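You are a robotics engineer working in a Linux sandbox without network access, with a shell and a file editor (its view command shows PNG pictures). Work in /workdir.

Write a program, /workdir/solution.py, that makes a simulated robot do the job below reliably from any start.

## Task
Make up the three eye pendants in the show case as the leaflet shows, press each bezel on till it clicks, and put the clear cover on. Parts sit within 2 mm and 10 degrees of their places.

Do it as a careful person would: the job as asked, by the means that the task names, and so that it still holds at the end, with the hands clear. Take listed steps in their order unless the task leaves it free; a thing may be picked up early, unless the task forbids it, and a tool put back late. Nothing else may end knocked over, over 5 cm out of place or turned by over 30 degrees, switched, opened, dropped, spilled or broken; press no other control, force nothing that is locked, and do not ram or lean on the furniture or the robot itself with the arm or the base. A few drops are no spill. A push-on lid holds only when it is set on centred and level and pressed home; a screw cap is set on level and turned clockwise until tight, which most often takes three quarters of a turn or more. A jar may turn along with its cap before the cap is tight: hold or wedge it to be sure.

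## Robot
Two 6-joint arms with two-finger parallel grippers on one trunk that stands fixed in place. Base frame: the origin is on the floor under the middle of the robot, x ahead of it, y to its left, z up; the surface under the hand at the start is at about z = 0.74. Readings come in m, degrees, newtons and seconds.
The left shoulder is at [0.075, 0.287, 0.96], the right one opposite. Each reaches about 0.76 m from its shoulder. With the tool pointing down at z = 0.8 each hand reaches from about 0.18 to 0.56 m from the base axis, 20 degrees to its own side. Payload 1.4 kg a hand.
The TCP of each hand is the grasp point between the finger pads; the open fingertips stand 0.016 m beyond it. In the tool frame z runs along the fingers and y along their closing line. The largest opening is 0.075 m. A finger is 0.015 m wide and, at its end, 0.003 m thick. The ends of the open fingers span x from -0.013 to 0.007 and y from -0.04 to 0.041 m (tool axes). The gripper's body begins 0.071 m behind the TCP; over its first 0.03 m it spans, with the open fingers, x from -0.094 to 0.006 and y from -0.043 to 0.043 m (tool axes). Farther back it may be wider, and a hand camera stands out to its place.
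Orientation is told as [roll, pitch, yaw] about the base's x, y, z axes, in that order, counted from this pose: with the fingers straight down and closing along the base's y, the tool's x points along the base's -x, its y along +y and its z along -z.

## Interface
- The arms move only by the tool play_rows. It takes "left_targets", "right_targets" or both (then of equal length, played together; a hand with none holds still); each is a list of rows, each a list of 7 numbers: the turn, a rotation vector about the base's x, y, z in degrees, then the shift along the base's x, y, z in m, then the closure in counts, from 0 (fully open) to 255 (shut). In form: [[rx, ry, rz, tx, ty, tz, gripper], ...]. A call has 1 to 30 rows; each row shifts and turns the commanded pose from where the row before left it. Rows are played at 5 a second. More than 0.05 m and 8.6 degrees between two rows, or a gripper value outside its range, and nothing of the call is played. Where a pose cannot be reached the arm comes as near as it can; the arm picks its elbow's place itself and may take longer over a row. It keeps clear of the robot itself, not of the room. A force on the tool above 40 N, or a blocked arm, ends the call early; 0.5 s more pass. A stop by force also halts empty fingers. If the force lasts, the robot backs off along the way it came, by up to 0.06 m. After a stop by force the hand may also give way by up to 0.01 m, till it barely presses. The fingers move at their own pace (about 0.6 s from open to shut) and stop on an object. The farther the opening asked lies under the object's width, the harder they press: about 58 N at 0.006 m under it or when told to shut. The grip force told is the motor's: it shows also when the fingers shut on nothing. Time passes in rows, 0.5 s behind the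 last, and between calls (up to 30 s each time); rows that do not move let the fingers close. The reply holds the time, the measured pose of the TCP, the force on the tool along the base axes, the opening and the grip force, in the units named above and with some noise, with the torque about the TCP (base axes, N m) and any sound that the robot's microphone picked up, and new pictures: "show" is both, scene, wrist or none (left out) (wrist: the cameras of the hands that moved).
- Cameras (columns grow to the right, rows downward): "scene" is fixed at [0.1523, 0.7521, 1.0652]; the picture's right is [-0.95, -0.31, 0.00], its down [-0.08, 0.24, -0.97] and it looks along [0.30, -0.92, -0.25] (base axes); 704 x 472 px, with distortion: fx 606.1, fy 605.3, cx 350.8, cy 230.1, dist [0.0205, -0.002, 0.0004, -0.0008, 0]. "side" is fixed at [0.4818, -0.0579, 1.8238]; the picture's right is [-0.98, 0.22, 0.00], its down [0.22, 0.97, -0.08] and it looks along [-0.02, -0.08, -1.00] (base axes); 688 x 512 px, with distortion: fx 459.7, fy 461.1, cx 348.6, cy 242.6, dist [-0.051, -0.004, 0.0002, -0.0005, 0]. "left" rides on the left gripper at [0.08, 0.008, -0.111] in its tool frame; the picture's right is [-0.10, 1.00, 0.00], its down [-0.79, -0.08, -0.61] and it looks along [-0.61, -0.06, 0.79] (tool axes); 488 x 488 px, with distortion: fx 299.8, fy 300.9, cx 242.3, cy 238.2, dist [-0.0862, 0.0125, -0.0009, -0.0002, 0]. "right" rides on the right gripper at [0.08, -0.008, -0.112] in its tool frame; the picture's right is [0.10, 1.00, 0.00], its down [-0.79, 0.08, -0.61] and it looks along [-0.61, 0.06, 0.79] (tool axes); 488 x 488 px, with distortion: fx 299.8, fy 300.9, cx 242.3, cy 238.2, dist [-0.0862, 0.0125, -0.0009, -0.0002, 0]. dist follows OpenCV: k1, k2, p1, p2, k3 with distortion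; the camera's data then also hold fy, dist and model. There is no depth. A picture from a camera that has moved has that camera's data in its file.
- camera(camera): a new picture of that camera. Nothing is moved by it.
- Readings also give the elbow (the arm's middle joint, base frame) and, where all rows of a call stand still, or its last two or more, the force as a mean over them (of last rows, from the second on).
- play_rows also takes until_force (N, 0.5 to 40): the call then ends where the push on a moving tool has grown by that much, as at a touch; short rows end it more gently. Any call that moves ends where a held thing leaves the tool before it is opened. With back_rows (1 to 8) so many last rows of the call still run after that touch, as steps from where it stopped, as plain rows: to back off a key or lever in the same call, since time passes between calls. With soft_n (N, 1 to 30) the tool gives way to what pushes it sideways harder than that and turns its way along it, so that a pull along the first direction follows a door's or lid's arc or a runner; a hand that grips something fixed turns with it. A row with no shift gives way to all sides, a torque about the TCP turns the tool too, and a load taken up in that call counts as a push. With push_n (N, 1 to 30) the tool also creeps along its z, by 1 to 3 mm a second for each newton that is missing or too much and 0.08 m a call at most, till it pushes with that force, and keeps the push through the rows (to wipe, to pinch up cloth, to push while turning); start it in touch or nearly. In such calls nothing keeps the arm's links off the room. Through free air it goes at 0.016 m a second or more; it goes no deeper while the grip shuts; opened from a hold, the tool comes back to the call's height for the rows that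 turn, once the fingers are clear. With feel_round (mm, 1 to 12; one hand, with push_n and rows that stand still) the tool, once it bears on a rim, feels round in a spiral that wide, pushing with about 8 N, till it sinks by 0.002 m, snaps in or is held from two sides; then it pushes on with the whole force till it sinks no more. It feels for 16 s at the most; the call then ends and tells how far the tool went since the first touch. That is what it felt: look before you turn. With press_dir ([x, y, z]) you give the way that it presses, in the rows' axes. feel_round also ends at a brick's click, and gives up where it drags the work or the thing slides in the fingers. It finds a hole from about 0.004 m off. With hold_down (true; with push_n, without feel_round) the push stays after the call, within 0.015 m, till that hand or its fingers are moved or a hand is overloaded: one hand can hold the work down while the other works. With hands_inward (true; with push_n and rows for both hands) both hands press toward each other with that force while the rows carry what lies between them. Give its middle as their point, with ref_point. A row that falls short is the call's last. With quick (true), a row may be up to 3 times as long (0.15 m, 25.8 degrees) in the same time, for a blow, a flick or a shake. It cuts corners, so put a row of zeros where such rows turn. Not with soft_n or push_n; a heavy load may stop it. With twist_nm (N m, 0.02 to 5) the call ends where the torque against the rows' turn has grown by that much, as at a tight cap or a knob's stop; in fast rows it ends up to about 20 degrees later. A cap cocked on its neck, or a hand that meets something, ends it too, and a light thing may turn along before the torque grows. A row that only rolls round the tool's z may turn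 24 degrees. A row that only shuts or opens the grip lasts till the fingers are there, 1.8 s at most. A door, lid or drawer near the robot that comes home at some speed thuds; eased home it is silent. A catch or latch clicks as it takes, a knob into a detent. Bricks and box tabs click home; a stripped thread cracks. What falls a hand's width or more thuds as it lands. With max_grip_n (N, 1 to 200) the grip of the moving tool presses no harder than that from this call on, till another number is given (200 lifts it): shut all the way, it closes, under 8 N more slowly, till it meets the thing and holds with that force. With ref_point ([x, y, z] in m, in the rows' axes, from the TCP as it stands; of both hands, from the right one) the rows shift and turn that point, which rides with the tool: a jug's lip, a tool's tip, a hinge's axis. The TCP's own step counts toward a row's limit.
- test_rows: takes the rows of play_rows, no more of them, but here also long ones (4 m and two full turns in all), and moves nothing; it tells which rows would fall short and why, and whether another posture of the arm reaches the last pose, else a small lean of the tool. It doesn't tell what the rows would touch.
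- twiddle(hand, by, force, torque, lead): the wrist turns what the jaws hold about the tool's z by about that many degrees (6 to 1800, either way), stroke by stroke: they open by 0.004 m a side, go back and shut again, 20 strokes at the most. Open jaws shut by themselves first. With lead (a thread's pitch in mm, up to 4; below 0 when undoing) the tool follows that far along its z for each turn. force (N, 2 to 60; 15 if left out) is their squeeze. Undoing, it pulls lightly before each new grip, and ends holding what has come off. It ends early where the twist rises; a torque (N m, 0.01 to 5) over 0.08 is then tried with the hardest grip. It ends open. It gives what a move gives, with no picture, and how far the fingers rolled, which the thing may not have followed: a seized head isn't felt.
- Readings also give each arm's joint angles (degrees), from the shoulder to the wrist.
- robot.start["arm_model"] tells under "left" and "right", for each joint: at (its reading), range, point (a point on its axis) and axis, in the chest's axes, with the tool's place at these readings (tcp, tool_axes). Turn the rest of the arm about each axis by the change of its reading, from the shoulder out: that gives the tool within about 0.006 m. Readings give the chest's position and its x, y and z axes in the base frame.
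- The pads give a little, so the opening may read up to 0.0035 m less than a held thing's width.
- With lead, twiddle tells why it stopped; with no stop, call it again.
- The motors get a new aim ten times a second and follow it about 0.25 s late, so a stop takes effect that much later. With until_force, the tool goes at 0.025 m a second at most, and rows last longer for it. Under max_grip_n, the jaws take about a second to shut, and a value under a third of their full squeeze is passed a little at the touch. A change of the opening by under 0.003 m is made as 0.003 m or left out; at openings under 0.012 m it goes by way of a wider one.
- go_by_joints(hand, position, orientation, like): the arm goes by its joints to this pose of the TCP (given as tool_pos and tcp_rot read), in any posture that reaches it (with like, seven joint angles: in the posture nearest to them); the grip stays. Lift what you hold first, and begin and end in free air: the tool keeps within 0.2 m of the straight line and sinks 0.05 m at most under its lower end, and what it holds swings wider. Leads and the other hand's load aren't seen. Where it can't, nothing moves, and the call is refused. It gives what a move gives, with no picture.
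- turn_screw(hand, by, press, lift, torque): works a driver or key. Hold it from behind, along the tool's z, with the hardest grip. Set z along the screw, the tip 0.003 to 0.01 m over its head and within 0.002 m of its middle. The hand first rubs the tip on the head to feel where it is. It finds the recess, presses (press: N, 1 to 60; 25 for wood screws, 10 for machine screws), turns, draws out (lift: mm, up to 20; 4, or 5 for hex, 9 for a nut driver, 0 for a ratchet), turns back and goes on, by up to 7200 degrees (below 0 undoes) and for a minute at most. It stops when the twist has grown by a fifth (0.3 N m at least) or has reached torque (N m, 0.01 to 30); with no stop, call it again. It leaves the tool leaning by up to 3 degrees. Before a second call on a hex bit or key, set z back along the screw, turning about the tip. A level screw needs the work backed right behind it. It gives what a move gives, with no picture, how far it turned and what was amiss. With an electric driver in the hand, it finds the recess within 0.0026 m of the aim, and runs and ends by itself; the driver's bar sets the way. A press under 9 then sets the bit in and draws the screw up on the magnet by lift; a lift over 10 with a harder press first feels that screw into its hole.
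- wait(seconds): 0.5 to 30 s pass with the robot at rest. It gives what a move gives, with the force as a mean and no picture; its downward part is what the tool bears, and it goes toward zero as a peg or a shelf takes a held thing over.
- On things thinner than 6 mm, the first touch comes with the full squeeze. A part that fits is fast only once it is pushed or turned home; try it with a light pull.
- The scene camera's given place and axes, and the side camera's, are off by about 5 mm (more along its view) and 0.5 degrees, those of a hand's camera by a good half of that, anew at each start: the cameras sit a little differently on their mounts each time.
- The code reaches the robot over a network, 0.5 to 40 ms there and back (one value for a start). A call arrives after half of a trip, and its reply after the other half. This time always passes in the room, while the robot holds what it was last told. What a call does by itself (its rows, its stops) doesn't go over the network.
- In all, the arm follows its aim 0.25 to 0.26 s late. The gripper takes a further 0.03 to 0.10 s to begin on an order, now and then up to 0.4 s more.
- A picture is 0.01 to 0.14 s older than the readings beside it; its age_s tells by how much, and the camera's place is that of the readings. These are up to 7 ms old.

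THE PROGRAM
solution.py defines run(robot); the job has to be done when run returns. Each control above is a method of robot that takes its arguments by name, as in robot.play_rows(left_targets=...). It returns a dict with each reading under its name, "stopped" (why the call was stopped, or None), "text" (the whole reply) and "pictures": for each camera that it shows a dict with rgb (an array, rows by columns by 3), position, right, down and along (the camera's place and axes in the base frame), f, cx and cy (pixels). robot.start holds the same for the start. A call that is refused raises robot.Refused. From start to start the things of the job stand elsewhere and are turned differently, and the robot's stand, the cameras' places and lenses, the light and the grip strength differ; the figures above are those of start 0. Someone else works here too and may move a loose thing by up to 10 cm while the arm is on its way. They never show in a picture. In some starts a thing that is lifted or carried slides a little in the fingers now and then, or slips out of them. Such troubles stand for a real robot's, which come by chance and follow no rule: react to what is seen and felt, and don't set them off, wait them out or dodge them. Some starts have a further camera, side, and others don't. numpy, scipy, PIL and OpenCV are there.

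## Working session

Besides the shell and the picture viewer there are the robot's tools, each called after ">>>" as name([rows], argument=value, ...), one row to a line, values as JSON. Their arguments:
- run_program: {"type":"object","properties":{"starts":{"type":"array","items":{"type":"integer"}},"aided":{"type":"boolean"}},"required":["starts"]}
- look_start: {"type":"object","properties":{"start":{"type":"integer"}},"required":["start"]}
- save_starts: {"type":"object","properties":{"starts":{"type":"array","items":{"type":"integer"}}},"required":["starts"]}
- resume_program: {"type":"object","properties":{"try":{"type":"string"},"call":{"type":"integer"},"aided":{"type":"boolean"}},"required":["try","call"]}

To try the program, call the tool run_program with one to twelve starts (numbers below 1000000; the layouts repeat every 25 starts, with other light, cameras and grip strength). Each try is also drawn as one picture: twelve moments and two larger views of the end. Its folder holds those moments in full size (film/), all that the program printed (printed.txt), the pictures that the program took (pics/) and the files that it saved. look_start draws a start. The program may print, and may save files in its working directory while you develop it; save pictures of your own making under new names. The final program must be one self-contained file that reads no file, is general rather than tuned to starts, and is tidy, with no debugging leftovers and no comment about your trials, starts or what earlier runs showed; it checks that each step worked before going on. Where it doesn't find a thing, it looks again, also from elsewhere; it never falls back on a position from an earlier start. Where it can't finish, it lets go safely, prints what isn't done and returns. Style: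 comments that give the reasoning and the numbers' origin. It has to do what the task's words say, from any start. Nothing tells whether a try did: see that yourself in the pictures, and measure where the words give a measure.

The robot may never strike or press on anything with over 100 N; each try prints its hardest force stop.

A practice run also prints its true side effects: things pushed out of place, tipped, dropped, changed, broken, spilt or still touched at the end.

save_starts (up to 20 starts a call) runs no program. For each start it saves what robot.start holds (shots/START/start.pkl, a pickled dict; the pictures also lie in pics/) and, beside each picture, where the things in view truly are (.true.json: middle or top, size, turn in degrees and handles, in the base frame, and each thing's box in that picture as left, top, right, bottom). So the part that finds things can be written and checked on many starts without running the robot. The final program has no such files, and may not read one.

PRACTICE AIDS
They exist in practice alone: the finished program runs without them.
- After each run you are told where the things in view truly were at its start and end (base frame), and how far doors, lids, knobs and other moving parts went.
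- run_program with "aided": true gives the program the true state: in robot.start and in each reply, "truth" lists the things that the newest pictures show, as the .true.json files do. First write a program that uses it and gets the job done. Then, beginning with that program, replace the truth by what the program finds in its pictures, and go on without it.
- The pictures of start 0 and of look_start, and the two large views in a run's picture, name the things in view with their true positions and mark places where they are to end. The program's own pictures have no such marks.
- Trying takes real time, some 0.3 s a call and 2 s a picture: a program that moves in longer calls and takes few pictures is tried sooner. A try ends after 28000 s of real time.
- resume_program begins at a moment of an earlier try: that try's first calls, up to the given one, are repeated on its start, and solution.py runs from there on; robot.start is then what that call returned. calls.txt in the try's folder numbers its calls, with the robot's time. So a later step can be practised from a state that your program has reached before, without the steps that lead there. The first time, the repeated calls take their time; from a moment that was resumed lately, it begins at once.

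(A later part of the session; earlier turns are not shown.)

```bash
cd /workdir && cat src/d_case.py; sed -n 110,430p src/e_parts.py; cat dev_log.py; cat build.py
```

```text
# ---------------------------------------------------------------- the case

# Measured in pictures: a wooden base, a red pad on it, and on that three brass rings with a gap.
BASE_HALF, BASE_TOP = np.array([96, 43]) * MM, 17.3 * MM
PAD_HALF, PAD_TOP = np.array([87, 32.8]) * MM, 26 * MM
RING_TOP = 30 * MM
RING = np.array([(24.6, 26), (24.6, 30), (20.7, 30), (20, 29.2), (20, 26)]) * MM
SEATS = np.array([(x, -3, 26) for x in (-56.5, 0, 56.5)]) * MM


def case_edges(view, pose):
    """The case's edges for Fit, with colour weights suited to this picture."""
    # Red less a multiple of green is high on the pad and low on brass, whether lit or shaded.
    spokes = SEATS[:, None, None] + 4 * MM * Z + (level(np.linspace(120, 420, 30) * DEG)[:, None]
                                                   * np.linspace(16, 29, 14)[:, None] * MM)
    pixels = view.pixels(carry(inv(view.pose) @ pose, spokes.reshape(90, 14, 3)))
    colours = view.sample(pixels)
    green = colours[..., 1] * (view.shows(pixels) & (colours[..., 0] > 1.2 * colours[..., 2]))
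    brass = colours[np.arange(90), green.argmax(1)][green.max(1) >= np.percentile(green.max(1), 60)]
    ratio = np.clip(np.median(brass[:, 0] / (brass[:, 1] + 0.01)), 0.9, 1.6)
    into_pad, out_of_pad, onto_table = np.array([(0.6, -ratio, 0), (-0.45, ratio, 0), (0, 0, 0.5)])

    def edges(eye):
        parts = []
        for seat in SEATS * [1, 1, 0]:
            for side in (1, -1):
                points, lines = outline(RING, np.linspace(118, 422, 40) * DEG, eye - seat, side)
                parts.append((points + seat, lines, np.tile(side * into_pad, (len(points), 1))))
        for half, low, high, colour in ((PAD_HALF, BASE_TOP, PAD_TOP, out_of_pad),
                                        (BASE_HALF, 0, BASE_TOP, onto_table)):
            points, lines, out = box_sides(half, (24, 10))
            facing = ((eye - points) * out).sum(1) > 0
            points = points + np.outer(np.where(facing, low, high), Z)
            # The pad hides the base's far edges from a low eye; the base's foot is lost in its shadow.
            sight = points + (eye - points) * (PAD_TOP - BASE_TOP) / (eye[2] - BASE_TOP)
            keep = (half is PAD_HALF) | ~facing & (np.abs(sight[:, :2]) > PAD_HALF + 2 * MM).any(1)
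            parts.append((points[keep], lines[keep], np.tile(colour, (keep.sum(), 1))))
        return [np.vstack(column) for column in zip(*parts)]

    return edges


def red_patches(view):
    """Pose and area of each large red patch, taken to lie at the height of the pad."""
    step, plane = 2 * MM, frame(origin=(*view.pose[:2, 3], TABLE + PAD_TOP))
    red = np.uint8(view.share(view.from_above(plane, (450, 450), step), view.has["red"]) > 0.5)
    red = cv2.morphologyEx(red, cv2.MORPH_CLOSE, np.ones((11, 11)))
    for contour in cv2.findContours(red, cv2.RETR_EXTERNAL, cv2.CHAIN_APPROX_NONE)[0]:
        if cv2.contourArea(contour) * step**2 > PAD_HALF.prod():
            (column, row), (wide, high), angle = cv2.minAreaRect(contour)
            yaw = (90 if wide > high else 0) * DEG - angle * DEG
            yield plane @ frame(turn(Z, yaw), ((row - 225) * step, (column - 225) * step, -PAD_TOP))


def fit_case(view, pose, doubt, wide, least=0.7):
    """A fit of the case with at least this share of its edges found, starting from this pose, or None."""
    for reaches in [(16, 12, 9, 7, 5)] * wide + [(5, 4, 3, 2, 2)]:
        contents = [carry(inv(view.pose) @ pose, shape) for shape in view.rig.contents]
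        fit = Fit(view, case_edges(view, pose), pose, doubt, reaches, view.hand | view.covered(contents, 1))
        pose = fit.pose
    return fit if fit.share > least and fit.count > (110 if wide else 35) else None


def spot_case(views):
    """The best fit of the case in these views, with no idea of where it is: (view, fit) or None."""
    fits = [(view, fit_case(view, patch @ frame(turn(Z, flip)), spread(4 * DEG, 8 * DEG, 0.015, 0.01), True))
            for view in views for patch in red_patches(view) for flip in (0, np.pi)]
    return max(((view, fit) for view, fit in fits if fit and fit.pose[2, 2] > 0.95),
               key=lambda pair: pair[1].share ** 3 * pair[1].count, default=None)


def learn_case(view, fit):
    rig = view.rig
    noise = (inv(fit.info + 1e-6 * np.eye(6)) + spread(0.25 * DEG, 0.1 * DEG, 0.3 * MM, 0.3 * MM)
             + rig.play(view.arm, view.q, fit.pose))
    measurement = (lambda: twist_of(inv(view.pose @ fit.seen) @ rig.case)), noise
    dbg("   case", fit.share, fit.count, "surprise", rig.surprise(*measurement), measurement[0]() * np.repeat([1 / DEG, 1e3], 3))  #DBG
    if rig.surprise(*measurement) > 5.5:
        rig.put_case(fit.pose)      # no error of the arm explains that: the case has been moved
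    rig.learn(*measurement)


def follow_case(view):
    """Fit the case where it is thought to be, else anywhere in the view, and learn from that."""
    rig, expected = view.rig, inv(view.pose) @ view.rig.case
    slope = rig.slope(lambda: twist_of(inv(view.pose @ expected) @ rig.case))
    doubt = (slope @ rig.doubt @ slope.T + rig.play(view.arm, view.q, rig.case)
             + spread(0.2 * DEG, 0.2 * DEG, MM, 0.5 * MM))
    fit = fit_case(view, rig.case, doubt, False) or fit_case(view, rig.case, 9 * doubt, True)
    if not fit:
        _, fit = spot_case([view]) or (view, fit_case(view, rig.case, doubt, False, 0.6))
    if fit:
        learn_case(view, fit)
    return fit


def wall_edges(eye):
    """Each sheet of the cover tints what lies behind it green: so its top's rim and its walls' feet show."""
    points, lines, out = box_sides(COVER_HALF, (45, 18))
    facing = ((eye - points) * out).sum(1) > 0
    foot = points - np.outer(~facing, 2 * MM * np.ones(3)) * out
    shown = facing | (np.abs(foot[:, :2]) < COVER_HALF - 6 * MM).any(1)
    signs = np.r_[np.ones(len(points)), np.where(facing, 1, -1)[shown]]
    points, lines = np.vstack([points + COVER_TOP * Z, foot[shown]]), np.vstack([lines, lines[shown]])
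    return points, lines, np.outer(signs, OFF_CLEAR)


def square(half, step):
    steps = np.arange(-round(half / step), round(half / step) + 1) * step
    return np.array([(x, y, 0) for x in steps for y in steps])


def search(view, edges, poses, shifts=np.zeros((1, 3))):
    """Of these poses and shifts (their own axes), the one at which the edges show best; and how well, up to 1."""
    best, camera = (-2, None), inv(view.pose)
    for pose in poses:
        seen = camera @ pose
        points, lines, colours = edges(inv(seen)[:3, 3])
        points = points + shifts[:, None]
        pixels = view.pixels(carry(seen, points))
        along = view.pixels(carry(seen, points + 1e-4 * lines)) - pixels
        normals = along[..., ::-1] * [-1, 1] / (norm(along, axis=-1)[..., None] + 1e-12)
        change = view.sample(pixels + 1.2 * normals) - view.sample(pixels - 1.2 * normals)
        rise = np.where(colours.any(-1), (change * colours).sum(-1), 0.5 * norm(change, axis=-1))
        scores = (np.tanh(rise / 0.15) * view.shows(pixels)).mean(1)
        if scores.max() > best[0]:
            best = scores.max(), pose @ frame(origin=shifts[scores.argmax()])
    return best[::-1]


def in_depth(view, pose, depths):
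    """Shifts (the pose's axes) by these depths along the line of sight, each with small ones across it."""
    ray = -(inv(pose) @ view.pose)[:3, 3]
    across = np.cross(ray, Z)
    axes = np.array([across, np.cross(across, ray), ray])
    shifts = square(1.6 * MM, 0.8 * MM)[:, None] + np.outer(depths, Z)
    return shifts.reshape(-1, 3) @ (axes / norm(axes, axis=1)[:, None])


def turned(pose, half, step):
    return pose @ frame(turn(Z, np.arange(-half, half + step / 2, step)))


def tilt_of(pose):
    return np.arccos(np.clip(pose[2, 2], -1, 1))


def upright(pose):
    return frame(turn(Z, heading(pose[:3, 0])), pose[:3, 3])


def steep(view, pose):
    """Whether the view looks down on this pose enough to tell a lug's heading within some 3 degrees."""
    ray = pose[:3, 3] - view.pose[:3, 3]
    return -ray[2] > 0.9 * norm(ray[:2])


def along_sight(view, pose, height, above=0):
    """The pose moved to this height, so that its point that far above the origin stays on its pixel."""
    ray = pose[:3, 3] + above * Z - view.pose[:3, 3]
    return frame(origin=ray * (height - pose[2, 3]) / min(ray[2], -0.02)) @ pose


def across_sight(view, pose, seen, above):
    """The pose as seen, but as far from the camera as the given pose: a touch tells that better than apparent size."""
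    ray = carry(seen, above * Z) - view.pose[:3, 3]
    return frame(origin=ray * ((carry(pose, above * Z) - carry(seen, above * Z)) @ ray) / (ray @ ray)) @ seen


# ---------------------------------------------------------------- finding the parts

# Seen from above (radii): the middle of a part, the band that has its colour, and a band beside it.
BANDS = {"back": ((0, 9), (13, 18), (25, 30)), "bezel": ((0, 8), (15, 19), (25, 30)),
         "eye": ((0, 3), (7, 12), (20, 25)), "cover": ((0, 3), (3, 6), (12, 17))}


def band_mean(image, band, step):
    size = int(band[1] * MM / step) + 1
    radius = norm(np.indices((2 * size + 1,) * 2) - size, axis=0) * step / MM
    kernel = np.float32((radius >= band[0]) & (radius <= band[1]))
    return cv2.filter2D(image, -1, kernel / kernel.sum())


def over_case(rig, pose):
    return (np.abs(carry(inv(rig.case), pose[:3, 3])[:2]) < BASE_HALF).all()


def colour_of(view, part):
    """Where the picture has the part's colour."""
    shape = (box_corners(BASE_HALF - 4 * MM, BASE_TOP, BASE_TOP) if part.colour == "silver"
             else box_corners(BASE_HALF + 2 * MM, 0, RING_TOP))
    case = view.covered([carry(inv(view.pose) @ view.rig.case, shape)], 0)
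    return np.where(case, view.has_on_case[part.colour], view.has[part.colour])


def apart(pose, other):
    return norm((pose - other)[:2, 3])


def sightings(view, part):
    """Where the view shows something like the part: (score up to 1, pose) for each place."""
    step, middle = 2 * MM, part.waist
    plane = frame(origin=(*view.pose[:2, 3], TABLE + middle))
    pixels = view.from_above(plane, (360, 360), step)
    # What is in the case already could pass for a back or a bezel, but not for another eye.
    seated = view.covered([carry(inv(view.pose) @ view.rig.case, shape) for shape in view.rig.contents], 0)
    colour = view.share(pixels, colour_of(view, part) & ~(seated & (part.kind != "eye")))
    inside, top, beside = [band_mean(colour, band, step) for band in BANDS[part.kind]]
    if part.colour == "silver":
        # The table is grey, too, in a silver bezel's hole, but darker than the silver.
        bright = [band_mean(view.sample(pixels)[..., 0], band, step) for band in BANDS[part.kind][:2]]
        inside *= np.clip((bright[0] / np.maximum(bright[1], 0.01) - 0.8) / 0.15, 0, 1)
    match = top - beside - 0.5 * (inside if part.kind in ("eye", "bezel") else 1 - inside)
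    table = band_mean(view.share(pixels, view.has["table"]), (26, 46), step)
    for _ in range(4):
        row, column = np.unravel_index(match.argmax(), match.shape)
        strength = match[row, column]
        if strength < 0.25:
            return
        match[max(row - 10, 0):row + 11, max(column - 10, 0):column + 11] = 0
        pose, edges = plane @ frame(origin=((row - 180) * step, (column - 180) * step, -middle)), part.round_edges
        on_case = along_sight(view, pose, TABLE + RING_TOP, middle)
        if over_case(view.rig, on_case) and part.kind != "cover":
            pose, edges = on_case, part.plain_edges
        elif table[row, column] < 0.15:
            continue        # a picture on a leaflet has no table round it
        pose, _ = search(view, edges, [pose], square(6 * MM, MM))
        fit = Fit(view, edges, pose, spread(DEG, 1e-3, 3 * MM, 2 * MM), (2, 1.5, 1.5))
        # An iris fades toward its rim, so it matches less well than an even colour.
        score, pose = min(1, strength / (0.5 if part.kind == "eye" else 0.9)) * fit.share, upright(fit.pose)
        if part.kind == "cover":
            pose, walls = search(view, wall_edges, turned(pose, 90 * DEG, 2 * DEG))
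            score *= min(1, walls / 0.3)
        yield score * (0.8 if over_case(view.rig, pose) else 1) * min(1, 0.25 / norm(fit.seen[:3, 3])) ** 0.25, pose


def own_sightings(view, part):
    """Sightings, best first. A bezel has a back's size and colour: where one matches clearly better, it is no back."""
    bezels = list(sightings(view, Part("bezel", part.colour))) if part.kind == "back" else []
    return sorted(((score, pose) for score, pose in sightings(view, part) if score > 0.2
                   and not any(apart(pose, other) < 0.015 and rival > score + 0.1 for rival, other in bezels)),
                  key=lambda entry: -entry[0])


def fit_perched(view, part, pose):
    """Fit a part that may lie tilted and raised."""
    tilts = [small((*tilt[:2], 0, 0, 0, 0)) for tilt in square(30 * DEG, 10 * DEG) if norm(tilt) < 35 * DEG]
    pivot = frame(origin=2.5 * MM * Z)
    poses = [along_sight(view, upright(pose), pose[2, 3] + up, 5 * MM) @ pivot @ tilt @ inv(pivot)
             for up in (0, 10 * MM) for tilt in tilts]
    edges = part.round_edges if part.kind == "eye" else part.plain_edges
    pose, _ = search(view, edges, poses, square(5 * MM, MM))
    return Fit(view, edges, pose, spread(8 * DEG, 1e-3, 4 * MM, 7 * MM), (3, 2, 1.5, 1.5))


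def astray(view, part):
    """The pose of a bezel that has slipped half off its pendant and leans outward there, or None."""
    home = view.rig.case @ part.home
    poses = [home @ frame(turn(np.cross(Z, way), tilt), reach * way + 3 * MM * Z) for way in level(ROUND[::3])
             for reach in (8 * MM, 14 * MM, 20 * MM) for tilt in (15 * DEG, 27 * DEG)]
    pose, _ = search(view, part.plain_edges, poses, square(3 * MM, MM))
    fit = Fit(view, part.plain_edges, pose, spread(6 * DEG, 1e-3, 3 * MM, 3 * MM), (3, 2, 1.5, 1.5))
    face = carry(fit.seen, level(ROUND) * 17 * MM + part.height * Z)
    coloured = view.share(view.pixels(face)[None], colour_of(view, part)).mean()
    dbg("   astray", fit.share, coloured, fit.pose[:3, 3] * 1e3, pose=fit.pose)  #DBG
    return fit.pose if fit.share > 0.7 and coloured > 0.8 and apart(fit.pose, home) > 4 * MM else None


def table_round(view, part, pose):
    """The share of a narrow band round the part that shows bare table."""
    seen = inv(view.pose) @ pose
    points, _ = outline(BODY[part.kind], ROUND, inv(seen)[:3, 3], 1)
    pixels = view.pixels(carry(seen, points + level(ROUND) * np.array([3, 5])[:, None, None] * MM))
    return view.share(pixels, view.has["table"] & ~view.has["silver"]).sum() / max(view.shows(pixels).sum(), 1)


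def fit_walls(view, cover, pose, half):
    """Fit the whole cover, whose knob is known from this pose, and its heading to within half."""
    def edges(eye):
        return [np.vstack(pair) for pair in zip(cover.round_edges(eye), wall_edges(eye))]

    ray = carry(pose, cover.height * Z) - view.pose[:3, 3]
    shifts = square(MM, MM)[:, None] + np.outer(np.arange(-4, 5, 2) * MM, ray @ pose[:3, :3] / norm(ray))
    pose, _ = search(view, wall_edges, turned(pose, half, 0.7 * DEG), shifts.reshape(-1, 3))
    return Fit(view, edges, pose, spread(1.5 * DEG, 2 * DEG, 3 * MM, 3 * MM), (3, 2, 1.5))


def fit_part(view, part, pose, shifts, half=0, depth=0):
    """Fit a part that lies as in this pose but for one of these shifts, a turn of up to half and this depth.

    The fit's lug tells how clearly a back's lug shows.
    """
    edges = part.plain_edges if part.kind != "eye" and part.perched else part.round_edges
    pose, _ = search(view, edges, [pose], shifts)
    if depth and part.kind != "cover":      # a knob is too small for that
        pose, _ = search(view, edges, [pose], in_depth(view, pose, np.linspace(-depth, depth, 9)))
    fit = Fit(view, edges, pose, spread(4 * DEG if part.perched else DEG, 1e-3, 3 * MM, 3 * MM), (2.5, 1.5, 1.5))
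    if part.kind == "cover" and half:
        fit = fit_walls(view, part, frame(pose[:3, :3], fit.pose[:3, 3] + (fit.pose - pose)[:3, 2] * part.height), half)
    fit.lug = 1
    if part.kind == "back":
        pose, fit.lug = search(view, part.lug_edges, turned(fit.pose, half or 8 * DEG, DEG))
        if fit.lug > 0.4 and steep(view, pose) or half == np.pi:
            fit.pose = pose
    return fit


def examine(view, part, pose):
    """Take the part's pose, and whether it is perched, from a close view. False if it is something else."""
    part.perched = over_case(view.rig, pose)
    fit = fit_part(view, part, pose, square(4 * MM, MM), np.pi if part.kind == "back" else 8 * DEG, 8 * MM)
    if part.kind == "eye" or part.perched and part.kind != "cover":
        free = fit_perched(view, part, pose)
        leaning = tilt_of(free.pose) > 10 * DEG and free.share > fit.share
        dbg("   perch", tilt_of(free.pose) / DEG, (free.pose[2, 3] - TABLE) * 1e3, free.share, fit.share, table_round(view, part, free.pose))  #DBG
        if part.perched or leaning or table_round(view, part, free.pose) < 0.65:
            part.perched, fit.pose, fit.share = True, free.pose, free.share
    part.pose, part.vague = fit.pose, part.kind == "back" and not (fit.lug > 0.4 and steep(view, fit.pose))
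    dbg("   examine", part.name, fit.share, fit.lug, part.pose[:3, 3] * 1e3, heading(part.pose[:3, 0]) / DEG, part=part.name, pose=part.pose, stage="examine")  #DBG
    if part.kind == "eye":
        pupil = carry(inv(view.pose) @ part.pose, level(ROUND) * 2.5 * MM + PUPIL[0, 1] * Z)
        if np.median(view.sample(view.pixels(pupil)[None])[..., 1]) > 0.25:
            return False
    return fit.share > (0.4 if part.perched or part.kind == "cover" else 0.55) and (fit.lug > 0.25 or part.perched)


# ---------------------------------------------------------------- checking a part in the case

# These lie between the offsets that parts show when they are home and when caught on their seat's rim.
AT_HOME = {"back": 1.9 * MM, "eye": 1.8 * MM, "bezel": 2.5 * MM, "cover": 3.5 * MM}


def overhang(view, part, home):
    """How far a back is seen to reach over its ring on one side, or None if it is not there."""
    seen = inv(view.pose) @ home

    def hues(points):
        colours = view.sample(view.pixels(carry(seen, points)))
        return colours / (colours.sum(-1, keepdims=True) + 0.3)

    # Gold differs little from brass, so the three colours are taken from this very picture.
    steps = np.arange(-4, 7, 0.25) * MM
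    rays = hues(outline(BODY[part.kind], ROUND, inv(seen)[:3, 3], 1)[0] + level(ROUND) * steps[:, None, None])
    ring, pad = hues(np.array([level(ROUND) * radius + (height - part.home[2, 3]) * Z
                               for radius, height in ((23 * MM, RING_TOP), (27.5 * MM, PAD_TOP))]))
    known = np.array([np.median(some.reshape(-1, 3), 0) for some in (rays[steps < -1.5 * MM], ring, pad)])
    if norm(known[0] - known[2]) < 0.13:
        return None
    own = norm(rays[..., None, :] - known, axis=-1).argmin(-1) == 0
    # The median over 60 degrees takes off the lug.
    beyond = ndimage.median_filter(own[steps >= -MM].sum(0) * 0.25 * MM, 9, mode="wrap")
    beyond = ndimage.uniform_filter1d(beyond, 5, mode="wrap")
    way = home[:3, :3] @ (beyond @ level(ROUND))
    return way / (norm(way) + 1e-9) * (beyond.max() - np.median(beyond))


def floor_shift(view, part, home):
    """How far the floor of a silver back is seen from its place, or None if it is not there.

    Its wall mirrors the brass ring, but the floor shows as an even disc with a sharp rim.
    """
    step, size = 0.35 * MM, 181
    image = view.sample(view.from_above(home @ frame(origin=7.5 * MM * Z), (size, size), step))
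    slopes = np.gradient(cv2.GaussianBlur(np.log(np.maximum(image, 0) + 0.15), None, 1), axis=(0, 1))
    edge = np.float32(np.tanh(norm(slopes, axis=(0, 3)) / 0.03))
    shifts = (np.indices((size, size)) - size // 2) * step
    match = (band_mean(edge, (14, 16), step) - band_mean(edge, (9, 13), step)) * (norm(shifts, axis=0) < 12 * MM)
    row, column = np.unravel_index(match.argmax(), match.shape)
    red, green, _ = image[row, column]
    return home[:3, :2] @ shifts[:, row, column] if match.max() > 0.15 and green > 0.6 * red else None


def askew(part, looks):
    """Whether a back's lug shows better beside its ring's gap than in it."""
    def edges(eye):
        return part.lug_edges(eye, ONTO_RED[part.colour])

    shifts = square(0.7 * MM, 0.7 * MM)
    inside, anywhere = [max(search(view, edges, turned(case @ part.home, half * DEG, DEG), shifts)[1]
                            for view, case in looks) for half in (7, 35)]
    dbg("   lug", inside, anywhere)  #DBG
    return anywhere > max(inside + 0.04, 0.4)


def top_shift(view, part, home):
    """How far the part's top is seen from its place, or None if it is not there."""
    pose, _ = search(view, part.top_edges, [home], square(10 * MM, 0.7 * MM))
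    fit = Fit(view, part.top_edges, pose, spread(1e-3, 1e-3, 3 * MM, 0.01 * MM), (2, 1.5))
    dbg("   top", fit.share)  #DBG
    # A back and its ring alone pass for some 40 % of a bezel's edges.
    return (fit.pose - home)[:3, 3] if fit.share > (0.46 if part.kind == "bezel" else 0.3) else None


def off_home(part, looks):
    """How badly the part lies in the case (1 is the limit for one that is home) and its offset (base axes).

    looks are two (view, pose of the case) from different sides: in one alone, a part that lies too high
    and too near would seem to be in place. The offset is None if the part is not there at all.
    """
    measure = top_shift if part.kind != "back" else floor_shift if part.colour == "silver" else overhang
    system, shifts = [], []
    for view, case in looks:
        home = case @ part.home
        shift = measure(view, part, home)
        if shift is None:
            return np.inf, None
        ray = carry(home, part.height * Z) - view.pose[:3, 3]
        system.append(np.c_[np.eye(2), -ray[:2] / ray[2]])
        shifts.append(shift[:2])
    off = np.linalg.lstsq(np.vstack([*system, 0.1 * Z]), np.r_[np.ravel(shifts), 0], rcond=None)[0]
    size = norm(shifts, axis=1).mean() if part.kind == "back" else norm(off[:2]) + max(off[2], 0)
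    turned_away = part.kind == "back" and askew(part, looks)
    dbg("   off", size * 1e3, int(turned_away), off * 1e3, np.ravel(shifts) * 1e3, np.array(system)[..., 2].ravel())  #DBG
    return max(size / AT_HOME[part.kind], 2 * turned_away), off * [1, 1, 0]


# ---- development only
import pickle, time
NOTES = []
class Logged:
    def __init__(s, robot):
        s.robot, s.start, s.Refused, s.calls = robot, robot.start, robot.Refused, []
    def __getattr__(s, name):
        def call(**k):
            if len(s.calls) > 1200 or sum(1 for n in NOTES if n[1][:1] == ('TROUBLE',)) > 15: raise RuntimeError('dev cap')
            r = getattr(s.robot, name)(**k)
            s.calls.append((name, k, {**r, 'pictures': {c: {a: b for a, b in p.items() if a != 'rgb'} for c, p in r.get('pictures', {}).items()}}))
            return r
        return call
def dbg(*a, **k):
    NOTES.append((len(ROBOT.calls) if ROBOT else 0, a, k))
    if a:
        with np.printoptions(precision=2, suppress=True, linewidth=200):
            print(len(ROBOT.calls) if ROBOT else 0, *[round(float(x), 2) if isinstance(x, (float, np.floating)) else x for x in a], file=OUT, flush=True)
ROBOT = None
OUT = None
_run = run
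def run(robot):
    global ROBOT, OUT
    ROBOT = Logged(robot); OUT = open('out.txt', 'w'); t = time.process_time()
    try: _run(ROBOT)
    except Exception:
        import traceback; dbg('CRASH', traceback.format_exc()); print('CRASH', traceback.format_exc()[-100:])
    finally:
        dbg('cpu', time.process_time() - t)
        pickle.dump(dict(start={**robot.start, 'pictures': {c: {a: b for a, b in p.items() if a != 'rgb'} for c, p in robot.start['pictures'].items()}}, calls=ROBOT.calls, notes=NOTES), open('log.pkl', 'wb'))
"""python build.py [final | extra.py ...]"""
import glob,sys,re
text=''.join(open(f).read().rstrip('\n')+'\n\n\n' for f in sorted(glob.glob('/workdir/src/[a-z]_*.py')))
if sys.argv[1:]==['final']:
    text=''.join(l for l in text.splitlines(True) if not l.rstrip().endswith('#DBG')).rstrip('\n')+'\n'
else:
    text+=''.join(open(f).read()+'\n' for f in sys.argv[1:])+open('/workdir/dev_log.py').read()
compile(text,'solution.py','exec'); open('/workdir/solution.py','w').write(text)
```

>>> run_program(starts=[207,200,201,202,203,204,205,206,208,209,210,211])

```text
start 207: the program ran to its end; ended at 646 s after 439 calls; force stops 0; side effects: none; picture: runs/038_start207/film.png
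truly, at the start (base frame, m): show case middle [0.553, -0.105, 0.755], turned -98.0 degrees; locket back middle [0.603, -0.27, 0.744], turned 118.0 degrees; locket eye middle [0.591, 0.054, 0.746], turned 68.0 degrees; locket back middle [0.39, -0.383, 0.744], turned -75.0 degrees; locket eye middle [0.425, 0.2, 0.752], turned -138.0 degrees; locket back middle [0.479, -0.291, 0.744], turned -46.0 degrees; locket eye middle [0.369, 0.12, 0.746], turned -77.0 degrees; case cover middle [0.63, 0.312, 0.766], turned 165.0 degrees; snap bezel middle [0.313, -0.049, 0.745], turned 77.0 degrees; snap bezel middle [0.297, -0.21, 0.745], turned 98.0 degrees; snap bezel middle [0.394, -0.115, 0.745], turned 42.0 degrees; drying board middle [0.435, 0.254, 0.747], turned -67.0 degrees; clay horn middle [0.45, 0.48, 0.76], turned -90.0 degrees; clay horn middle [0.508, 0.48, 0.76], turned -90.0 degrees; clay horn middle [0.566, 0.48, 0.76], turned -90.0 degrees
truly, at the end (base frame, m): show case middle [0.553, -0.105, 0.755], turned -98.0 degrees; locket back middle [0.563, -0.05, 0.77], turned -97.0 degrees; locket eye middle [0.559, -0.049, 0.778], turned 68.0 degrees; locket back middle [0.556, -0.106, 0.77], turned -96.0 degrees; locket eye middle [0.551, -0.105, 0.778], turned 164.0 degrees; locket back middle [0.548, -0.161, 0.77], turned -99.0 degrees; locket eye middle [0.543, -0.16, 0.778], turned -106.0 degrees; case cover middle [0.553, -0.106, 0.784], turned 82.0 degrees; snap bezel middle [0.559, -0.049, 0.776], turned 58.0 degrees; snap bezel middle [0.551, -0.105, 0.776], turned 79.0 degrees; snap bezel middle [0.543, -0.16, 0.776], turned 31.0 degrees; drying board middle [0.435, 0.254, 0.747], turned -67.0 degrees; clay horn middle [0.508, 0.48, 0.76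], turned -90.0 degrees; clay horn middle [0.566, 0.48, 0.76], turned -90.0 degrees; clay eyelid middle [0.533, 0.583, 0.757], turned -94.0 degrees; clay horn middle [0.624, 0.48, 0.76], turned -90.0 degrees
The three pendants are made up and the cover is on.

start 200: the program ran to its end; ended at 647 s after 431 calls; force stops 0; side effects: none; picture: runs/038_start200/film.png
truly, at the start (base frame, m): show case middle [0.56, -0.04, 0.755], turned -82.0 degrees; locket back middle [0.564, -0.315, 0.744], turned -163.0 degrees; locket eye middle [0.418, -0.084, 0.746], turned -24.0 degrees; locket back middle [0.358, -0.172, 0.744], turned 165.0 degrees; locket eye middle [0.378, 0.284, 0.75], turned 85.0 degrees; locket back middle [0.413, -0.406, 0.744], turned -103.0 degrees; locket eye middle [0.381, 0.073, 0.746], turned 158.0 degrees; case cover middle [0.575, 0.21, 0.766], turned -75.0 degrees; snap bezel middle [0.703, -0.366, 0.745], turned -13.0 degrees; snap bezel middle [0.586, -0.192, 0.745], turned 145.0 degrees; snap bezel middle [0.505, -0.467, 0.745], turned -143.0 degrees; drying board middle [0.424, 0.198, 0.747], turned -82.0 degrees
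truly, at the end (base frame, m): show case middle [0.56, -0.039, 0.755], turned -82.0 degrees; locket back middle [0.554, 0.017, 0.77], turned -77.0 degrees; locket eye middle [0.55, 0.016, 0.778], turned -1.0 degrees; locket back middle [0.562, -0.039, 0.77], turned -83.0 degrees; locket eye middle [0.558, -0.04, 0.778], turned 85.0 degrees; locket back middle [0.569, -0.095, 0.77], turned -85.0 degrees; locket eye middle [0.565, -0.095, 0.778], turned 114.0 degrees; case cover middle [0.559, -0.039, 0.784], turned -82.0 degrees; snap bezel middle [0.55, 0.016, 0.776], turned 14.0 degrees; snap bezel middle [0.557, -0.039, 0.776], turned 163.0 degrees; snap bezel middle [0.565, -0.095, 0.776], turned -104.0 degrees; clay horn middle [0.45, 0.43, 0.76], turned -90.0 degrees; drying board middle [0.424, 0.198, 0.747], turned -82.0 degrees; clay horn middle [0.508, 0.43, 0.76], turned -90.0 degrees; dragon eye middle [0.45, 0.555, 0.75], turned -65.0 degrees; clay horn middle [0.566, 0.43, 0.76], turned -90.0 degrees
The three pendants are made up and the cover is on.

start 201: the program ran to its end; ended at 734 s after 471 calls; force stops 0; side effects: none; picture: runs/038_start201/film.png
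truly, at the start (base frame, m): show case middle [0.563, -0.002, 0.755], turned -88.0 degrees; locket back middle [0.363, -0.212, 0.744], turned 84.0 degrees; locket eye middle [0.588, 0.269, 0.746], turned -84.0 degrees; locket back middle [0.599, -0.244, 0.744], turned 87.0 degrees; locket eye middle [0.452, 0.139, 0.746], turned -128.0 degrees; locket back middle [0.461, 0.021, 0.744], turned -108.0 degrees; locket eye middle [0.37, 0.068, 0.746], turned 81.0 degrees; case cover middle [0.643, 0.374, 0.766], turned -20.0 degrees; snap bezel middle [0.511, -0.159, 0.745], turned 132.0 degrees; snap bezel middle [0.481, -0.241, 0.745], turned 22.0 degrees; snap bezel middle [0.385, -0.086, 0.745], turned 148.0 degrees; drying board middle [0.46, 0.285, 0.747], turned -90.0 degrees; clay horn middle [0.45, 0.53, 0.76], turned -90.0 degrees; clay horn middle [0.508, 0.53, 0.76], turned -90.0 degrees
truly, at the end (base frame, m): show case middle [0.563, -0.002, 0.755], turned -88.0 degrees; locket back middle [0.562, 0.054, 0.77], turned -89.0 degrees; locket eye middle [0.558, 0.054, 0.778], turned -104.0 degrees; locket back middle [0.565, -0.001, 0.77], turned -89.0 degrees; locket eye middle [0.561, -0.001, 0.778], turned -149.0 degrees; locket back middle [0.567, -0.058, 0.77], turned -89.0 degrees; locket eye middle [0.563, -0.058, 0.778], turned 42.0 degrees; case cover middle [0.563, -0.002, 0.784], turned -88.0 degrees; snap bezel middle [0.558, 0.054, 0.776], turned 143.0 degrees; snap bezel middle [0.561, -0.002, 0.776], turned 42.0 degrees; snap bezel middle [0.563, -0.058, 0.776], turned 137.0 degrees; drying board middle [0.46, 0.285, 0.747], turned -90.0 degrees; clay horn middle [0.45, 0.53, 0.76], turned -90.0 degrees; clay horn middle [0.508, 0.53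, 0.76], turned -90.0 degrees; clay horn middle [0.566, 0.53, 0.76], turned -90.0 degrees; dragon eye middle [0.45, 0.655, 0.75], turned -65.0 degrees
The three pendants are made up and the cover is on.

start 202: the program ran to its end; ended at 887 s after 558 calls; force stops 0; side effects: none; picture: runs/038_start202/film.png
truly, at the start (base frame, m): show case middle [0.627, 0.059, 0.755], turned -107.0 degrees; locket back middle [0.466, 0.002, 0.744], turned -161.0 degrees; locket eye middle [0.433, 0.071, 0.746], turned 10.0 degrees; locket back middle [0.54, -0.092, 0.744], turned 77.0 degrees; locket eye middle [0.472, 0.426, 0.746], turned 115.0 degrees; locket back middle [0.478, -0.356, 0.744], turned -146.0 degrees; locket eye middle [0.459, 0.214, 0.746], turned 144.0 degrees; case cover middle [0.628, 0.287, 0.766], turned -102.0 degrees; snap bezel middle [0.414, -0.114, 0.745], turned -105.0 degrees; snap bezel middle [0.688, -0.268, 0.745], turned 62.0 degrees; snap bezel middle [0.371, -0.196, 0.745], turned -12.0 degrees; drying board middle [0.518, 0.324, 0.747], turned -92.0 degrees; clay horn middle [0.5, 0.53, 0.76], turned -90.0 degrees; clay horn middle [0.558, 0.53, 0.76], turned -90.0 degrees
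truly, at the end (base frame, m): show case middle [0.627, 0.059, 0.755], turned -107.0 degrees; locket back middle [0.645, 0.112, 0.77], turned -107.0 degrees; locket eye middle [0.641, 0.113, 0.778], turned 60.0 degrees; locket back middle [0.63, 0.058, 0.77], turned -104.0 degrees; locket eye middle [0.626, 0.06, 0.778], turned 82.0 degrees; locket back middle [0.613, 0.004, 0.77], turned -107.0 degrees; locket eye middle [0.609, 0.006, 0.778], turned 124.0 degrees; case cover middle [0.628, 0.059, 0.784], turned -107.0 degrees; snap bezel middle [0.641, 0.113, 0.776], turned -46.0 degrees; snap bezel middle [0.625, 0.059, 0.776], turned 97.0 degrees; snap bezel middle [0.609, 0.006, 0.776], turned 39.0 degrees; drying board middle [0.518, 0.324, 0.747], turned -92.0 degrees; clay horn middle [0.5, 0.53, 0.76], turned -90.0 degrees; clay horn middle [0.558, 0.53, 0.76], turned -90.0 degrees; clay horn middle [0.616, 0.53, 0.76], turned -90.0 degrees; dragon eye middle [0.5, 0.655, 0.75], turned -65.0 degrees
The three pendants are made up and the cover is on.

start 203: the program ran to its end; ended at 782 s after 502 calls; force stops 0; side effects: none; picture: runs/038_start203/film.png
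truly, at the start (base frame, m): show case middle [0.549, 0.036, 0.755], turned -90.0 degrees; locket back middle [0.566, -0.302, 0.744], turned -87.0 degrees; locket eye middle [0.448, 0.017, 0.746], turned -106.0 degrees; locket back middle [0.648, -0.292, 0.744], turned -100.0 degrees; locket eye middle [0.413, 0.224, 0.746], turned -13.0 degrees; locket back middle [0.507, -0.121, 0.744], turned 158.0 degrees; locket eye middle [0.439, 0.352, 0.746], turned -114.0 degrees; case cover middle [0.696, 0.094, 0.766], turned -80.0 degrees; snap bezel middle [0.462, -0.202, 0.745], turned 153.0 degrees; snap bezel middle [0.564, -0.215, 0.745], turned 47.0 degrees; snap bezel middle [0.477, -0.29, 0.745], turned 56.0 degrees; drying board middle [0.51, 0.235, 0.747], turned -90.0 degrees; clay horn middle [0.5, 0.48, 0.76], turned -90.0 degrees; clay horn middle [0.558, 0.48, 0.76], turned -90.0 degrees
truly, at the end (base frame, m): show case middle [0.549, 0.036, 0.755], turned -90.0 degrees; locket back middle [0.552, 0.092, 0.77], turned -88.0 degrees; locket eye middle [0.547, 0.092, 0.778], turned -95.0 degrees; locket back middle [0.552, 0.036, 0.77], turned -90.0 degrees; locket eye middle [0.547, 0.035, 0.778], turned -31.0 degrees; locket back middle [0.551, -0.02, 0.77], turned -89.0 degrees; locket eye middle [0.547, -0.02, 0.778], turned -150.0 degrees; case cover middle [0.55, 0.036, 0.784], turned -90.0 degrees; snap bezel middle [0.547, 0.092, 0.776], turned -177.0 degrees; snap bezel middle [0.547, 0.036, 0.776], turned 65.0 degrees; snap bezel middle [0.547, -0.02, 0.776], turned 86.0 degrees; clay horn middle [0.5, 0.48, 0.76], turned -90.0 degrees; drying board middle [0.51, 0.235, 0.747], turned -90.0 degrees; clay horn middle [0.558, 0.48, 0.76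], turned -90.0 degrees; dragon eye middle [0.5, 0.605, 0.75], turned -65.0 degrees; clay horn middle [0.616, 0.48, 0.76], turned -90.0 degrees
The three pendants are made up and the cover is on.

start 204: the program ran to its end; ended at 782 s after 497 calls; force stops 0; side effects: none; picture: runs/038_start204/film.png
truly, at the start (base frame, m): show case middle [0.597, 0.033, 0.755], turned -112.0 degrees; locket back middle [0.37, -0.084, 0.744], turned 176.0 degrees; locket eye middle [0.359, 0.243, 0.751], turned 53.0 degrees; locket back middle [0.631, -0.173, 0.744], turned -16.0 degrees; locket eye middle [0.402, 0.046, 0.746], turned -1.0 degrees; locket back middle [0.428, -0.006, 0.744], turned -56.0 degrees; locket eye middle [0.645, 0.28, 0.746], turned 129.0 degrees; case cover middle [0.637, 0.412, 0.766], turned -147.0 degrees; snap bezel middle [0.432, -0.28, 0.745], turned 105.0 degrees; snap bezel middle [0.525, -0.176, 0.745], turned 3.0 degrees; snap bezel middle [0.563, -0.292, 0.745], turned 175.0 degrees; drying board middle [0.436, 0.299, 0.747], turned -122.0 degrees
truly, at the end (base frame, m): show case middle [0.595, 0.032, 0.755], turned -112.0 degrees; locket back middle [0.618, 0.083, 0.77], turned -114.0 degrees; locket eye middle [0.613, 0.085, 0.778], turned -31.0 degrees; locket back middle [0.597, 0.031, 0.77], turned -112.0 degrees; locket eye middle [0.593, 0.033, 0.778], turned 11.0 degrees; locket back middle [0.577, -0.021, 0.77], turned -110.0 degrees; locket eye middle [0.572, -0.02, 0.778], turned 110.0 degrees; case cover middle [0.596, 0.032, 0.784], turned -112.0 degrees; snap bezel middle [0.614, 0.085, 0.776], turned 114.0 degrees; snap bezel middle [0.593, 0.033, 0.776], turned 20.0 degrees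; snap bezel middle [0.572, -0.019, 0.776], turned -155.0 degrees; drying board middle [0.436, 0.299, 0.747], turned -122.0 degrees; clay horn middle [0.45, 0.53, 0.76], turned -90.0 degrees; clay horn middle [0.508, 0.53, 0.76], turned -90.0 degrees; clay horn middle [0.566, 0.53, 0.76], turned -90.0 degrees; dragon eye middle [0.45, 0.655, 0.75], turned -65.0 degrees
The three pendants are made up and the cover is on.

start 205: the program ran to its end; ended at 722 s after 478 calls; force stops 0; side effects: none; picture: runs/038_start205/film.png
truly, at the start (base frame, m): show case middle [0.439, 0.063, 0.755], turned -21.0 degrees; locket back middle [0.515, -0.251, 0.744], turned 160.0 degrees; locket eye middle [0.507, 0.306, 0.756], turned -63.0 degrees; locket back middle [0.558, -0.118, 0.744], turned -101.0 degrees; locket eye middle [0.477, 0.22, 0.754], turned -125.0 degrees; locket back middle [0.637, 0.099, 0.744], turned 93.0 degrees; locket eye middle [0.401, 0.266, 0.746], turned -101.0 degrees; case cover middle [0.614, 0.357, 0.766], turned -64.0 degrees; snap bezel middle [0.655, -0.108, 0.745], turned 116.0 degrees; snap bezel middle [0.412, -0.081, 0.745], turned -20.0 degrees; snap bezel middle [0.649, 0.022, 0.745], turned -113.0 degrees; clay horn middle [0.45, 0.53, 0.76], turned -90.0 degrees; dragon eye middle [0.45, 0.655, 0.75], turned -65.0 degrees; clay horn middle [0.508, 0.53, 0.76], turned -90.0 degrees; clay eyelid middle [0.533, 0.633, 0.757], turned -94.0 degrees; drying board middle [0.487, 0.299, 0.747], turned -80.0 degrees
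truly, at the end (base frame, m): show case middle [0.439, 0.064, 0.755], turned -21.0 degrees; locket back middle [0.388, 0.086, 0.77], turned -23.0 degrees; locket eye middle [0.387, 0.082, 0.778], turned -102.0 degrees; locket back middle [0.441, 0.065, 0.77], turned -21.0 degrees; locket eye middle [0.439, 0.061, 0.778], turned 159.0 degrees; locket back middle [0.493, 0.044, 0.77], turned -23.0 degrees; locket eye middle [0.491, 0.04, 0.778], turned -131.0 degrees; case cover middle [0.439, 0.063, 0.784], turned -21.0 degrees; snap bezel middle [0.387, 0.082, 0.776], turned 152.0 degrees; snap bezel middle [0.439, 0.061, 0.776], turned 0.0 degrees; snap bezel middle [0.491, 0.04, 0.776], turned -133.0 degrees; drying board middle [0.484, 0.302, 0.747], turned -80.0 degrees; clay horn middle [0.45, 0.53, 0.76], turned -90.0 degrees; clay horn middle [0.508, 0.53, 0.76], turned -90.0 degrees; clay horn middle [0.566, 0.53, 0.76], turned -90.0 degrees; dragon eye middle [0.45, 0.655, 0.75], turned -65.0 degrees
The three pendants are made up and the cover is on.

start 206: the program ran to its end; ended at 796 s after 514 calls; force stops 0; side effects: none; picture: runs/038_start206/film.png
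truly, at the start (base frame, m): show case middle [0.546, -0.124, 0.755], turned 34.0 degrees; locket back middle [0.593, -0.257, 0.744], turned 93.0 degrees; locket eye middle [0.4, 0.105, 0.746], turned 176.0 degrees; locket back middle [0.337, -0.43, 0.744], turned -168.0 degrees; locket eye middle [0.394, 0.212, 0.746], turned -58.0 degrees; locket back middle [0.378, -0.035, 0.744], turned -149.0 degrees; locket eye middle [0.414, 0.268, 0.746], turned 0.0 degrees; case cover middle [0.579, 0.082, 0.766], turned 123.0 degrees; snap bezel middle [0.422, -0.361, 0.745], turned 150.0 degrees; snap bezel middle [0.381, -0.134, 0.745], turned 126.0 degrees; snap bezel middle [0.572, -0.368, 0.745], turned 99.0 degrees; drying board middle [0.46, 0.185, 0.747], turned -90.0 degrees
truly, at the end (base frame, m): show case middle [0.547, -0.123, 0.755], turned 34.0 degrees; locket back middle [0.5, -0.153, 0.77], turned 32.0 degrees; locket eye middle [0.502, -0.156, 0.778], turned 148.0 degrees; locket back middle [0.546, -0.121, 0.77], turned 35.0 degrees; locket eye middle [0.549, -0.125, 0.778], turned -108.0 degrees; locket back middle [0.593, -0.09, 0.77], turned 35.0 degrees; locket eye middle [0.595, -0.094, 0.778], turned -62.0 degrees; case cover middle [0.546, -0.123, 0.784], turned 34.0 degrees; snap bezel middle [0.502, -0.156, 0.776], turned -180.0 degrees; snap bezel middle [0.549, -0.125, 0.776], turned 116.0 degrees; snap bezel middle [0.595, -0.094, 0.776], turned 128.0 degrees; clay horn middle [0.45, 0.43, 0.76], turned -90.0 degrees; clay horn middle [0.508, 0.43, 0.76], turned -90.0 degrees; drying board middle [0.46, 0.185, 0.747], turned -90.0 degrees; dragon eye middle [0.45, 0.555, 0.75], turned -65.0 degrees; clay horn middle [0.566, 0.43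, 0.76], turned -90.0 degrees
The three pendants are made up and the cover is on.

start 208: the program ran to its end; ended at 713 s after 470 calls; force stops 0; side effects: none; picture: runs/038_start208/film.png
truly, at the start (base frame, m): show case middle [0.484, -0.046, 0.755], turned 93.0 degrees; locket back middle [0.312, -0.043, 0.744], turned -142.0 degrees; locket eye middle [0.445, 0.275, 0.761], turned -77.0 degrees; locket back middle [0.606, -0.057, 0.744], turned -121.0 degrees; locket eye middle [0.41, 0.096, 0.746], turned -16.0 degrees; locket back middle [0.588, -0.401, 0.744], turned -36.0 degrees; locket eye middle [0.446, 0.191, 0.75], turned -112.0 degrees; case cover middle [0.639, 0.238, 0.766], turned -22.0 degrees; snap bezel middle [0.426, -0.354, 0.745], turned 74.0 degrees; snap bezel middle [0.606, -0.17, 0.745], turned 7.0 degrees; snap bezel middle [0.476, -0.264, 0.745], turned -113.0 degrees; drying board middle [0.42, 0.223, 0.747], turned -117.0 degrees; clay horn middle [0.45, 0.43, 0.76], turned -90.0 degrees; clay horn middle [0.508, 0.43, 0.76], turned -90.0 degrees
truly, at the end (base frame, m): show case middle [0.484, -0.046, 0.755], turned 93.0 degrees; locket back middle [0.486, -0.103, 0.77], turned 98.0 degrees; locket eye middle [0.491, -0.102, 0.778], turned -113.0 degrees; locket back middle [0.483, -0.046, 0.77], turned 95.0 degrees; locket eye middle [0.487, -0.046, 0.778], turned -40.0 degrees; locket back middle [0.48, 0.01, 0.77], turned 93.0 degrees; locket eye middle [0.484, 0.01, 0.778], turned -110.0 degrees; case cover middle [0.485, -0.046, 0.784], turned -87.0 degrees; snap bezel middle [0.491, -0.102, 0.776], turned 112.0 degrees; snap bezel middle [0.488, -0.046, 0.776], turned 25.0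 degrees; snap bezel middle [0.484, 0.01, 0.776], turned -84.0 degrees; clay horn middle [0.45, 0.43, 0.76], turned -90.0 degrees; drying board middle [0.42, 0.223, 0.747], turned -117.0 degrees; clay horn middle [0.508, 0.43, 0.76], turned -90.0 degrees; dragon eye middle [0.45, 0.555, 0.75], turned -65.0 degrees; clay horn middle [0.566, 0.43, 0.76], turned -90.0 degrees
The three pendants are made up and the cover is on.

start 209: the program ran to its end; ended at 729 s after 474 calls; force stops 0; side effects: none; picture: runs/038_start209/film.png
truly, at the start (base frame, m): show case middle [0.377, 0.059, 0.755], turned 103.0 degrees; locket back middle [0.452, -0.114, 0.744], turned 102.0 degrees; locket eye middle [0.372, 0.327, 0.746], turned 29.0 degrees; locket back middle [0.499, -0.23, 0.744], turned 13.0 degrees; locket eye middle [0.381, 0.233, 0.746], turned -146.0 degrees; locket back middle [0.524, -0.013, 0.744], turned -49.0 degrees; locket eye middle [0.529, 0.147, 0.746], turned -50.0 degrees; case cover middle [0.676, 0.368, 0.766], turned 122.0 degrees; snap bezel middle [0.566, -0.189, 0.745], turned 78.0 degrees; snap bezel middle [0.264, -0.02, 0.745], turned 137.0 degrees; snap bezel middle [0.502, -0.347, 0.745], turned -146.0 degrees; clay horn middle [0.45, 0.53, 0.76], turned -90.0 degrees; clay horn middle [0.508, 0.53, 0.76], turned -90.0 degrees; dragon eye middle [0.45, 0.655, 0.75], turned -65.0 degrees; drying board middle [0.46, 0.285, 0.747], turned -90.0 degrees; clay horn middle [0.566, 0.53, 0.76], turned -90.0 degrees
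truly, at the end (base frame, m): show case middle [0.378, 0.059, 0.755], turned 103.0 degrees; locket back middle [0.389, 0.005, 0.77], turned 103.0 degrees; locket eye middle [0.394, 0.006, 0.778], turned -13.0 degrees; locket back middle [0.376, 0.06, 0.77], turned 102.0 degrees; locket eye middle [0.381, 0.061, 0.778], turned -177.0 degrees; locket back middle [0.364, 0.114, 0.77], turned 104.0 degrees; locket eye middle [0.368, 0.115, 0.778], turned -60.0 degrees; case cover middle [0.377, 0.06, 0.784], turned 103.0 degrees; snap bezel middle [0.394, 0.006, 0.776], turned 108.0 degrees; snap bezel middle [0.381, 0.06, 0.776], turned 45.0 degrees; snap bezel middle [0.368, 0.115, 0.776], turned -86.0 degrees; drying board middle [0.46, 0.285, 0.747], turned -90.0 degrees; clay horn middle [0.45, 0.53, 0.76], turned -90.0 degrees; clay horn middle [0.508, 0.53, 0.76], turned -90.0 degrees; clay horn middle [0.566, 0.53, 0.76], turned -90.0 degrees; dragon eye middle [0.45, 0.655, 0.75], turned -65.0 degrees
The three pendants are made up and the cover is on.

start 210: the program ran to its end; ended at 870 s after 537 calls; force stops 0; side effects: none; picture: runs/038_start210/film.png
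truly, at the start (base frame, m): show case middle [0.417, 0.065, 0.755], turned -174.0 degrees; locket back middle [0.581, -0.065, 0.744], turned 22.0 degrees; locket eye middle [0.511, -0.081, 0.746], turned -8.0 degrees; locket back middle [0.457, -0.238, 0.744], turned 43.0 degrees; locket eye middle [0.434, 0.245, 0.746], turned -93.0 degrees; locket back middle [0.604, 0.072, 0.744], turned -152.0 degrees; locket eye middle [0.516, 0.309, 0.759], turned 137.0 degrees; case cover middle [0.649, 0.266, 0.766], turned 86.0 degrees; snap bezel middle [0.493, -0.154, 0.745], turned -49.0 degrees; snap bezel middle [0.702, -0.072, 0.745], turned -56.0 degrees; snap bezel middle [0.786, -0.313, 0.745], turned 175.0 degrees; drying board middle [0.511, 0.242, 0.747], turned -104.0 degrees; clay horn middle [0.5, 0.48, 0.76], turned -90.0 degrees; clay horn middle [0.558, 0.48, 0.76], turned -90.0 degrees; clay horn middle [0.616, 0.48, 0.76], turned -90.0 degrees
truly, at the end (base frame, m): show case middle [0.417, 0.065, 0.755], turned -174.0 degrees; locket back middle [0.473, 0.069, 0.77], turned -173.0 degrees; locket eye middle [0.473, 0.074, 0.778], turned 8.0 degrees; locket back middle [0.418, 0.064, 0.77], turned -174.0 degrees; locket eye middle [0.417, 0.069, 0.778], turned -120.0 degrees; locket back middle [0.362, 0.058, 0.77], turned -171.0 degrees; locket eye middle [0.361, 0.062, 0.778], turned 150.0 degrees; case cover middle [0.418, 0.065, 0.784], turned 6.0 degrees; snap bezel middle [0.473, 0.074, 0.776], turned -29.0 degrees; snap bezel middle [0.417, 0.069, 0.776], turned -33.0 degrees; snap bezel middle [0.362, 0.063, 0.776], turned -144.0 degrees; clay horn middle [0.5, 0.48, 0.76], turned -90.0 degrees; drying board middle [0.511, 0.242,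 0.747], turned -104.0 degrees; clay horn middle [0.558, 0.48, 0.76], turned -90.0 degrees; dragon eye middle [0.5, 0.605, 0.75], turned -65.0 degrees; clay horn middle [0.616, 0.48, 0.76], turned -90.0 degrees
The three pendants are made up and the cover is on.

start 211: the program ran to its end; ended at 762 s after 493 calls; force stops 0; side effects: none; picture: runs/038_start211/film.png
truly, at the start (base frame, m): show case middle [0.315, 0.063, 0.755], turned -94.0 degrees; locket back middle [0.581, -0.046, 0.744], turned -17.0 degrees; locket eye middle [0.519, 0.145, 0.751], turned -127.0 degrees; locket back middle [0.507, 0.029, 0.744], turned -81.0 degrees; locket eye middle [0.653, 0.038, 0.746], turned 91.0 degrees; locket back middle [0.551, -0.199, 0.744], turned -143.0 degrees; locket eye middle [0.455, 0.304, 0.757], turned -54.0 degrees; case cover middle [0.602, 0.201, 0.766], turned -88.0 degrees; snap bezel middle [0.444, -0.234, 0.745], turned 20.0 degrees; snap bezel middle [0.434, 0.066, 0.745], turned 65.0 degrees; snap bezel middle [0.521, -0.308, 0.745], turned -170.0 degrees; clay horn middle [0.5, 0.48, 0.76], turned -90.0 degrees; dragon eye middle [0.5, 0.605, 0.75], turned -65.0 degrees; clay horn middle [0.558, 0.48, 0.76], turned -90.0 degrees; drying board middle [0.471, 0.226, 0.747], turned -70.0 degrees; clay eyelid middle [0.583, 0.583, 0.757], turned -94.0 degrees
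truly, at the end (base frame, m): show case middle [0.317, 0.064, 0.755], turned -94.0 degrees; locket back middle [0.323, 0.12, 0.77], turned -94.0 degrees; locket eye middle [0.318, 0.12, 0.778], turned -99.0 degrees; locket back middle [0.319, 0.064, 0.77], turned -94.0 degrees; locket eye middle [0.315, 0.064, 0.778], turned 91.0 degrees; locket back middle [0.315, 0.009, 0.77], turned -90.0 degrees; locket eye middle [0.31, 0.009, 0.778], turned -37.0 degrees; case cover middle [0.317, 0.064, 0.784], turned -95.0 degrees; snap bezel middle [0.318, 0.121, 0.776], turned 70.0 degrees; snap bezel middle [0.314, 0.064, 0.776], turned 77.0 degrees; snap bezel middle [0.31, 0.009, 0.776], turned -111.0 degrees; drying board middle [0.476, 0.224, 0.747], turned -66.0 degrees; clay horn middle [0.5, 0.48, 0.76], turned -90.0 degrees; clay horn middle [0.558, 0.48, 0.76], turned -90.0 degrees; dragon eye middle [0.5, 0.605, 0.75], turned -65.0 degrees; clay horn middle [0.616, 0.48, 0.76], turned -90.0 degrees
The three pendants are made up and the cover is on.
```

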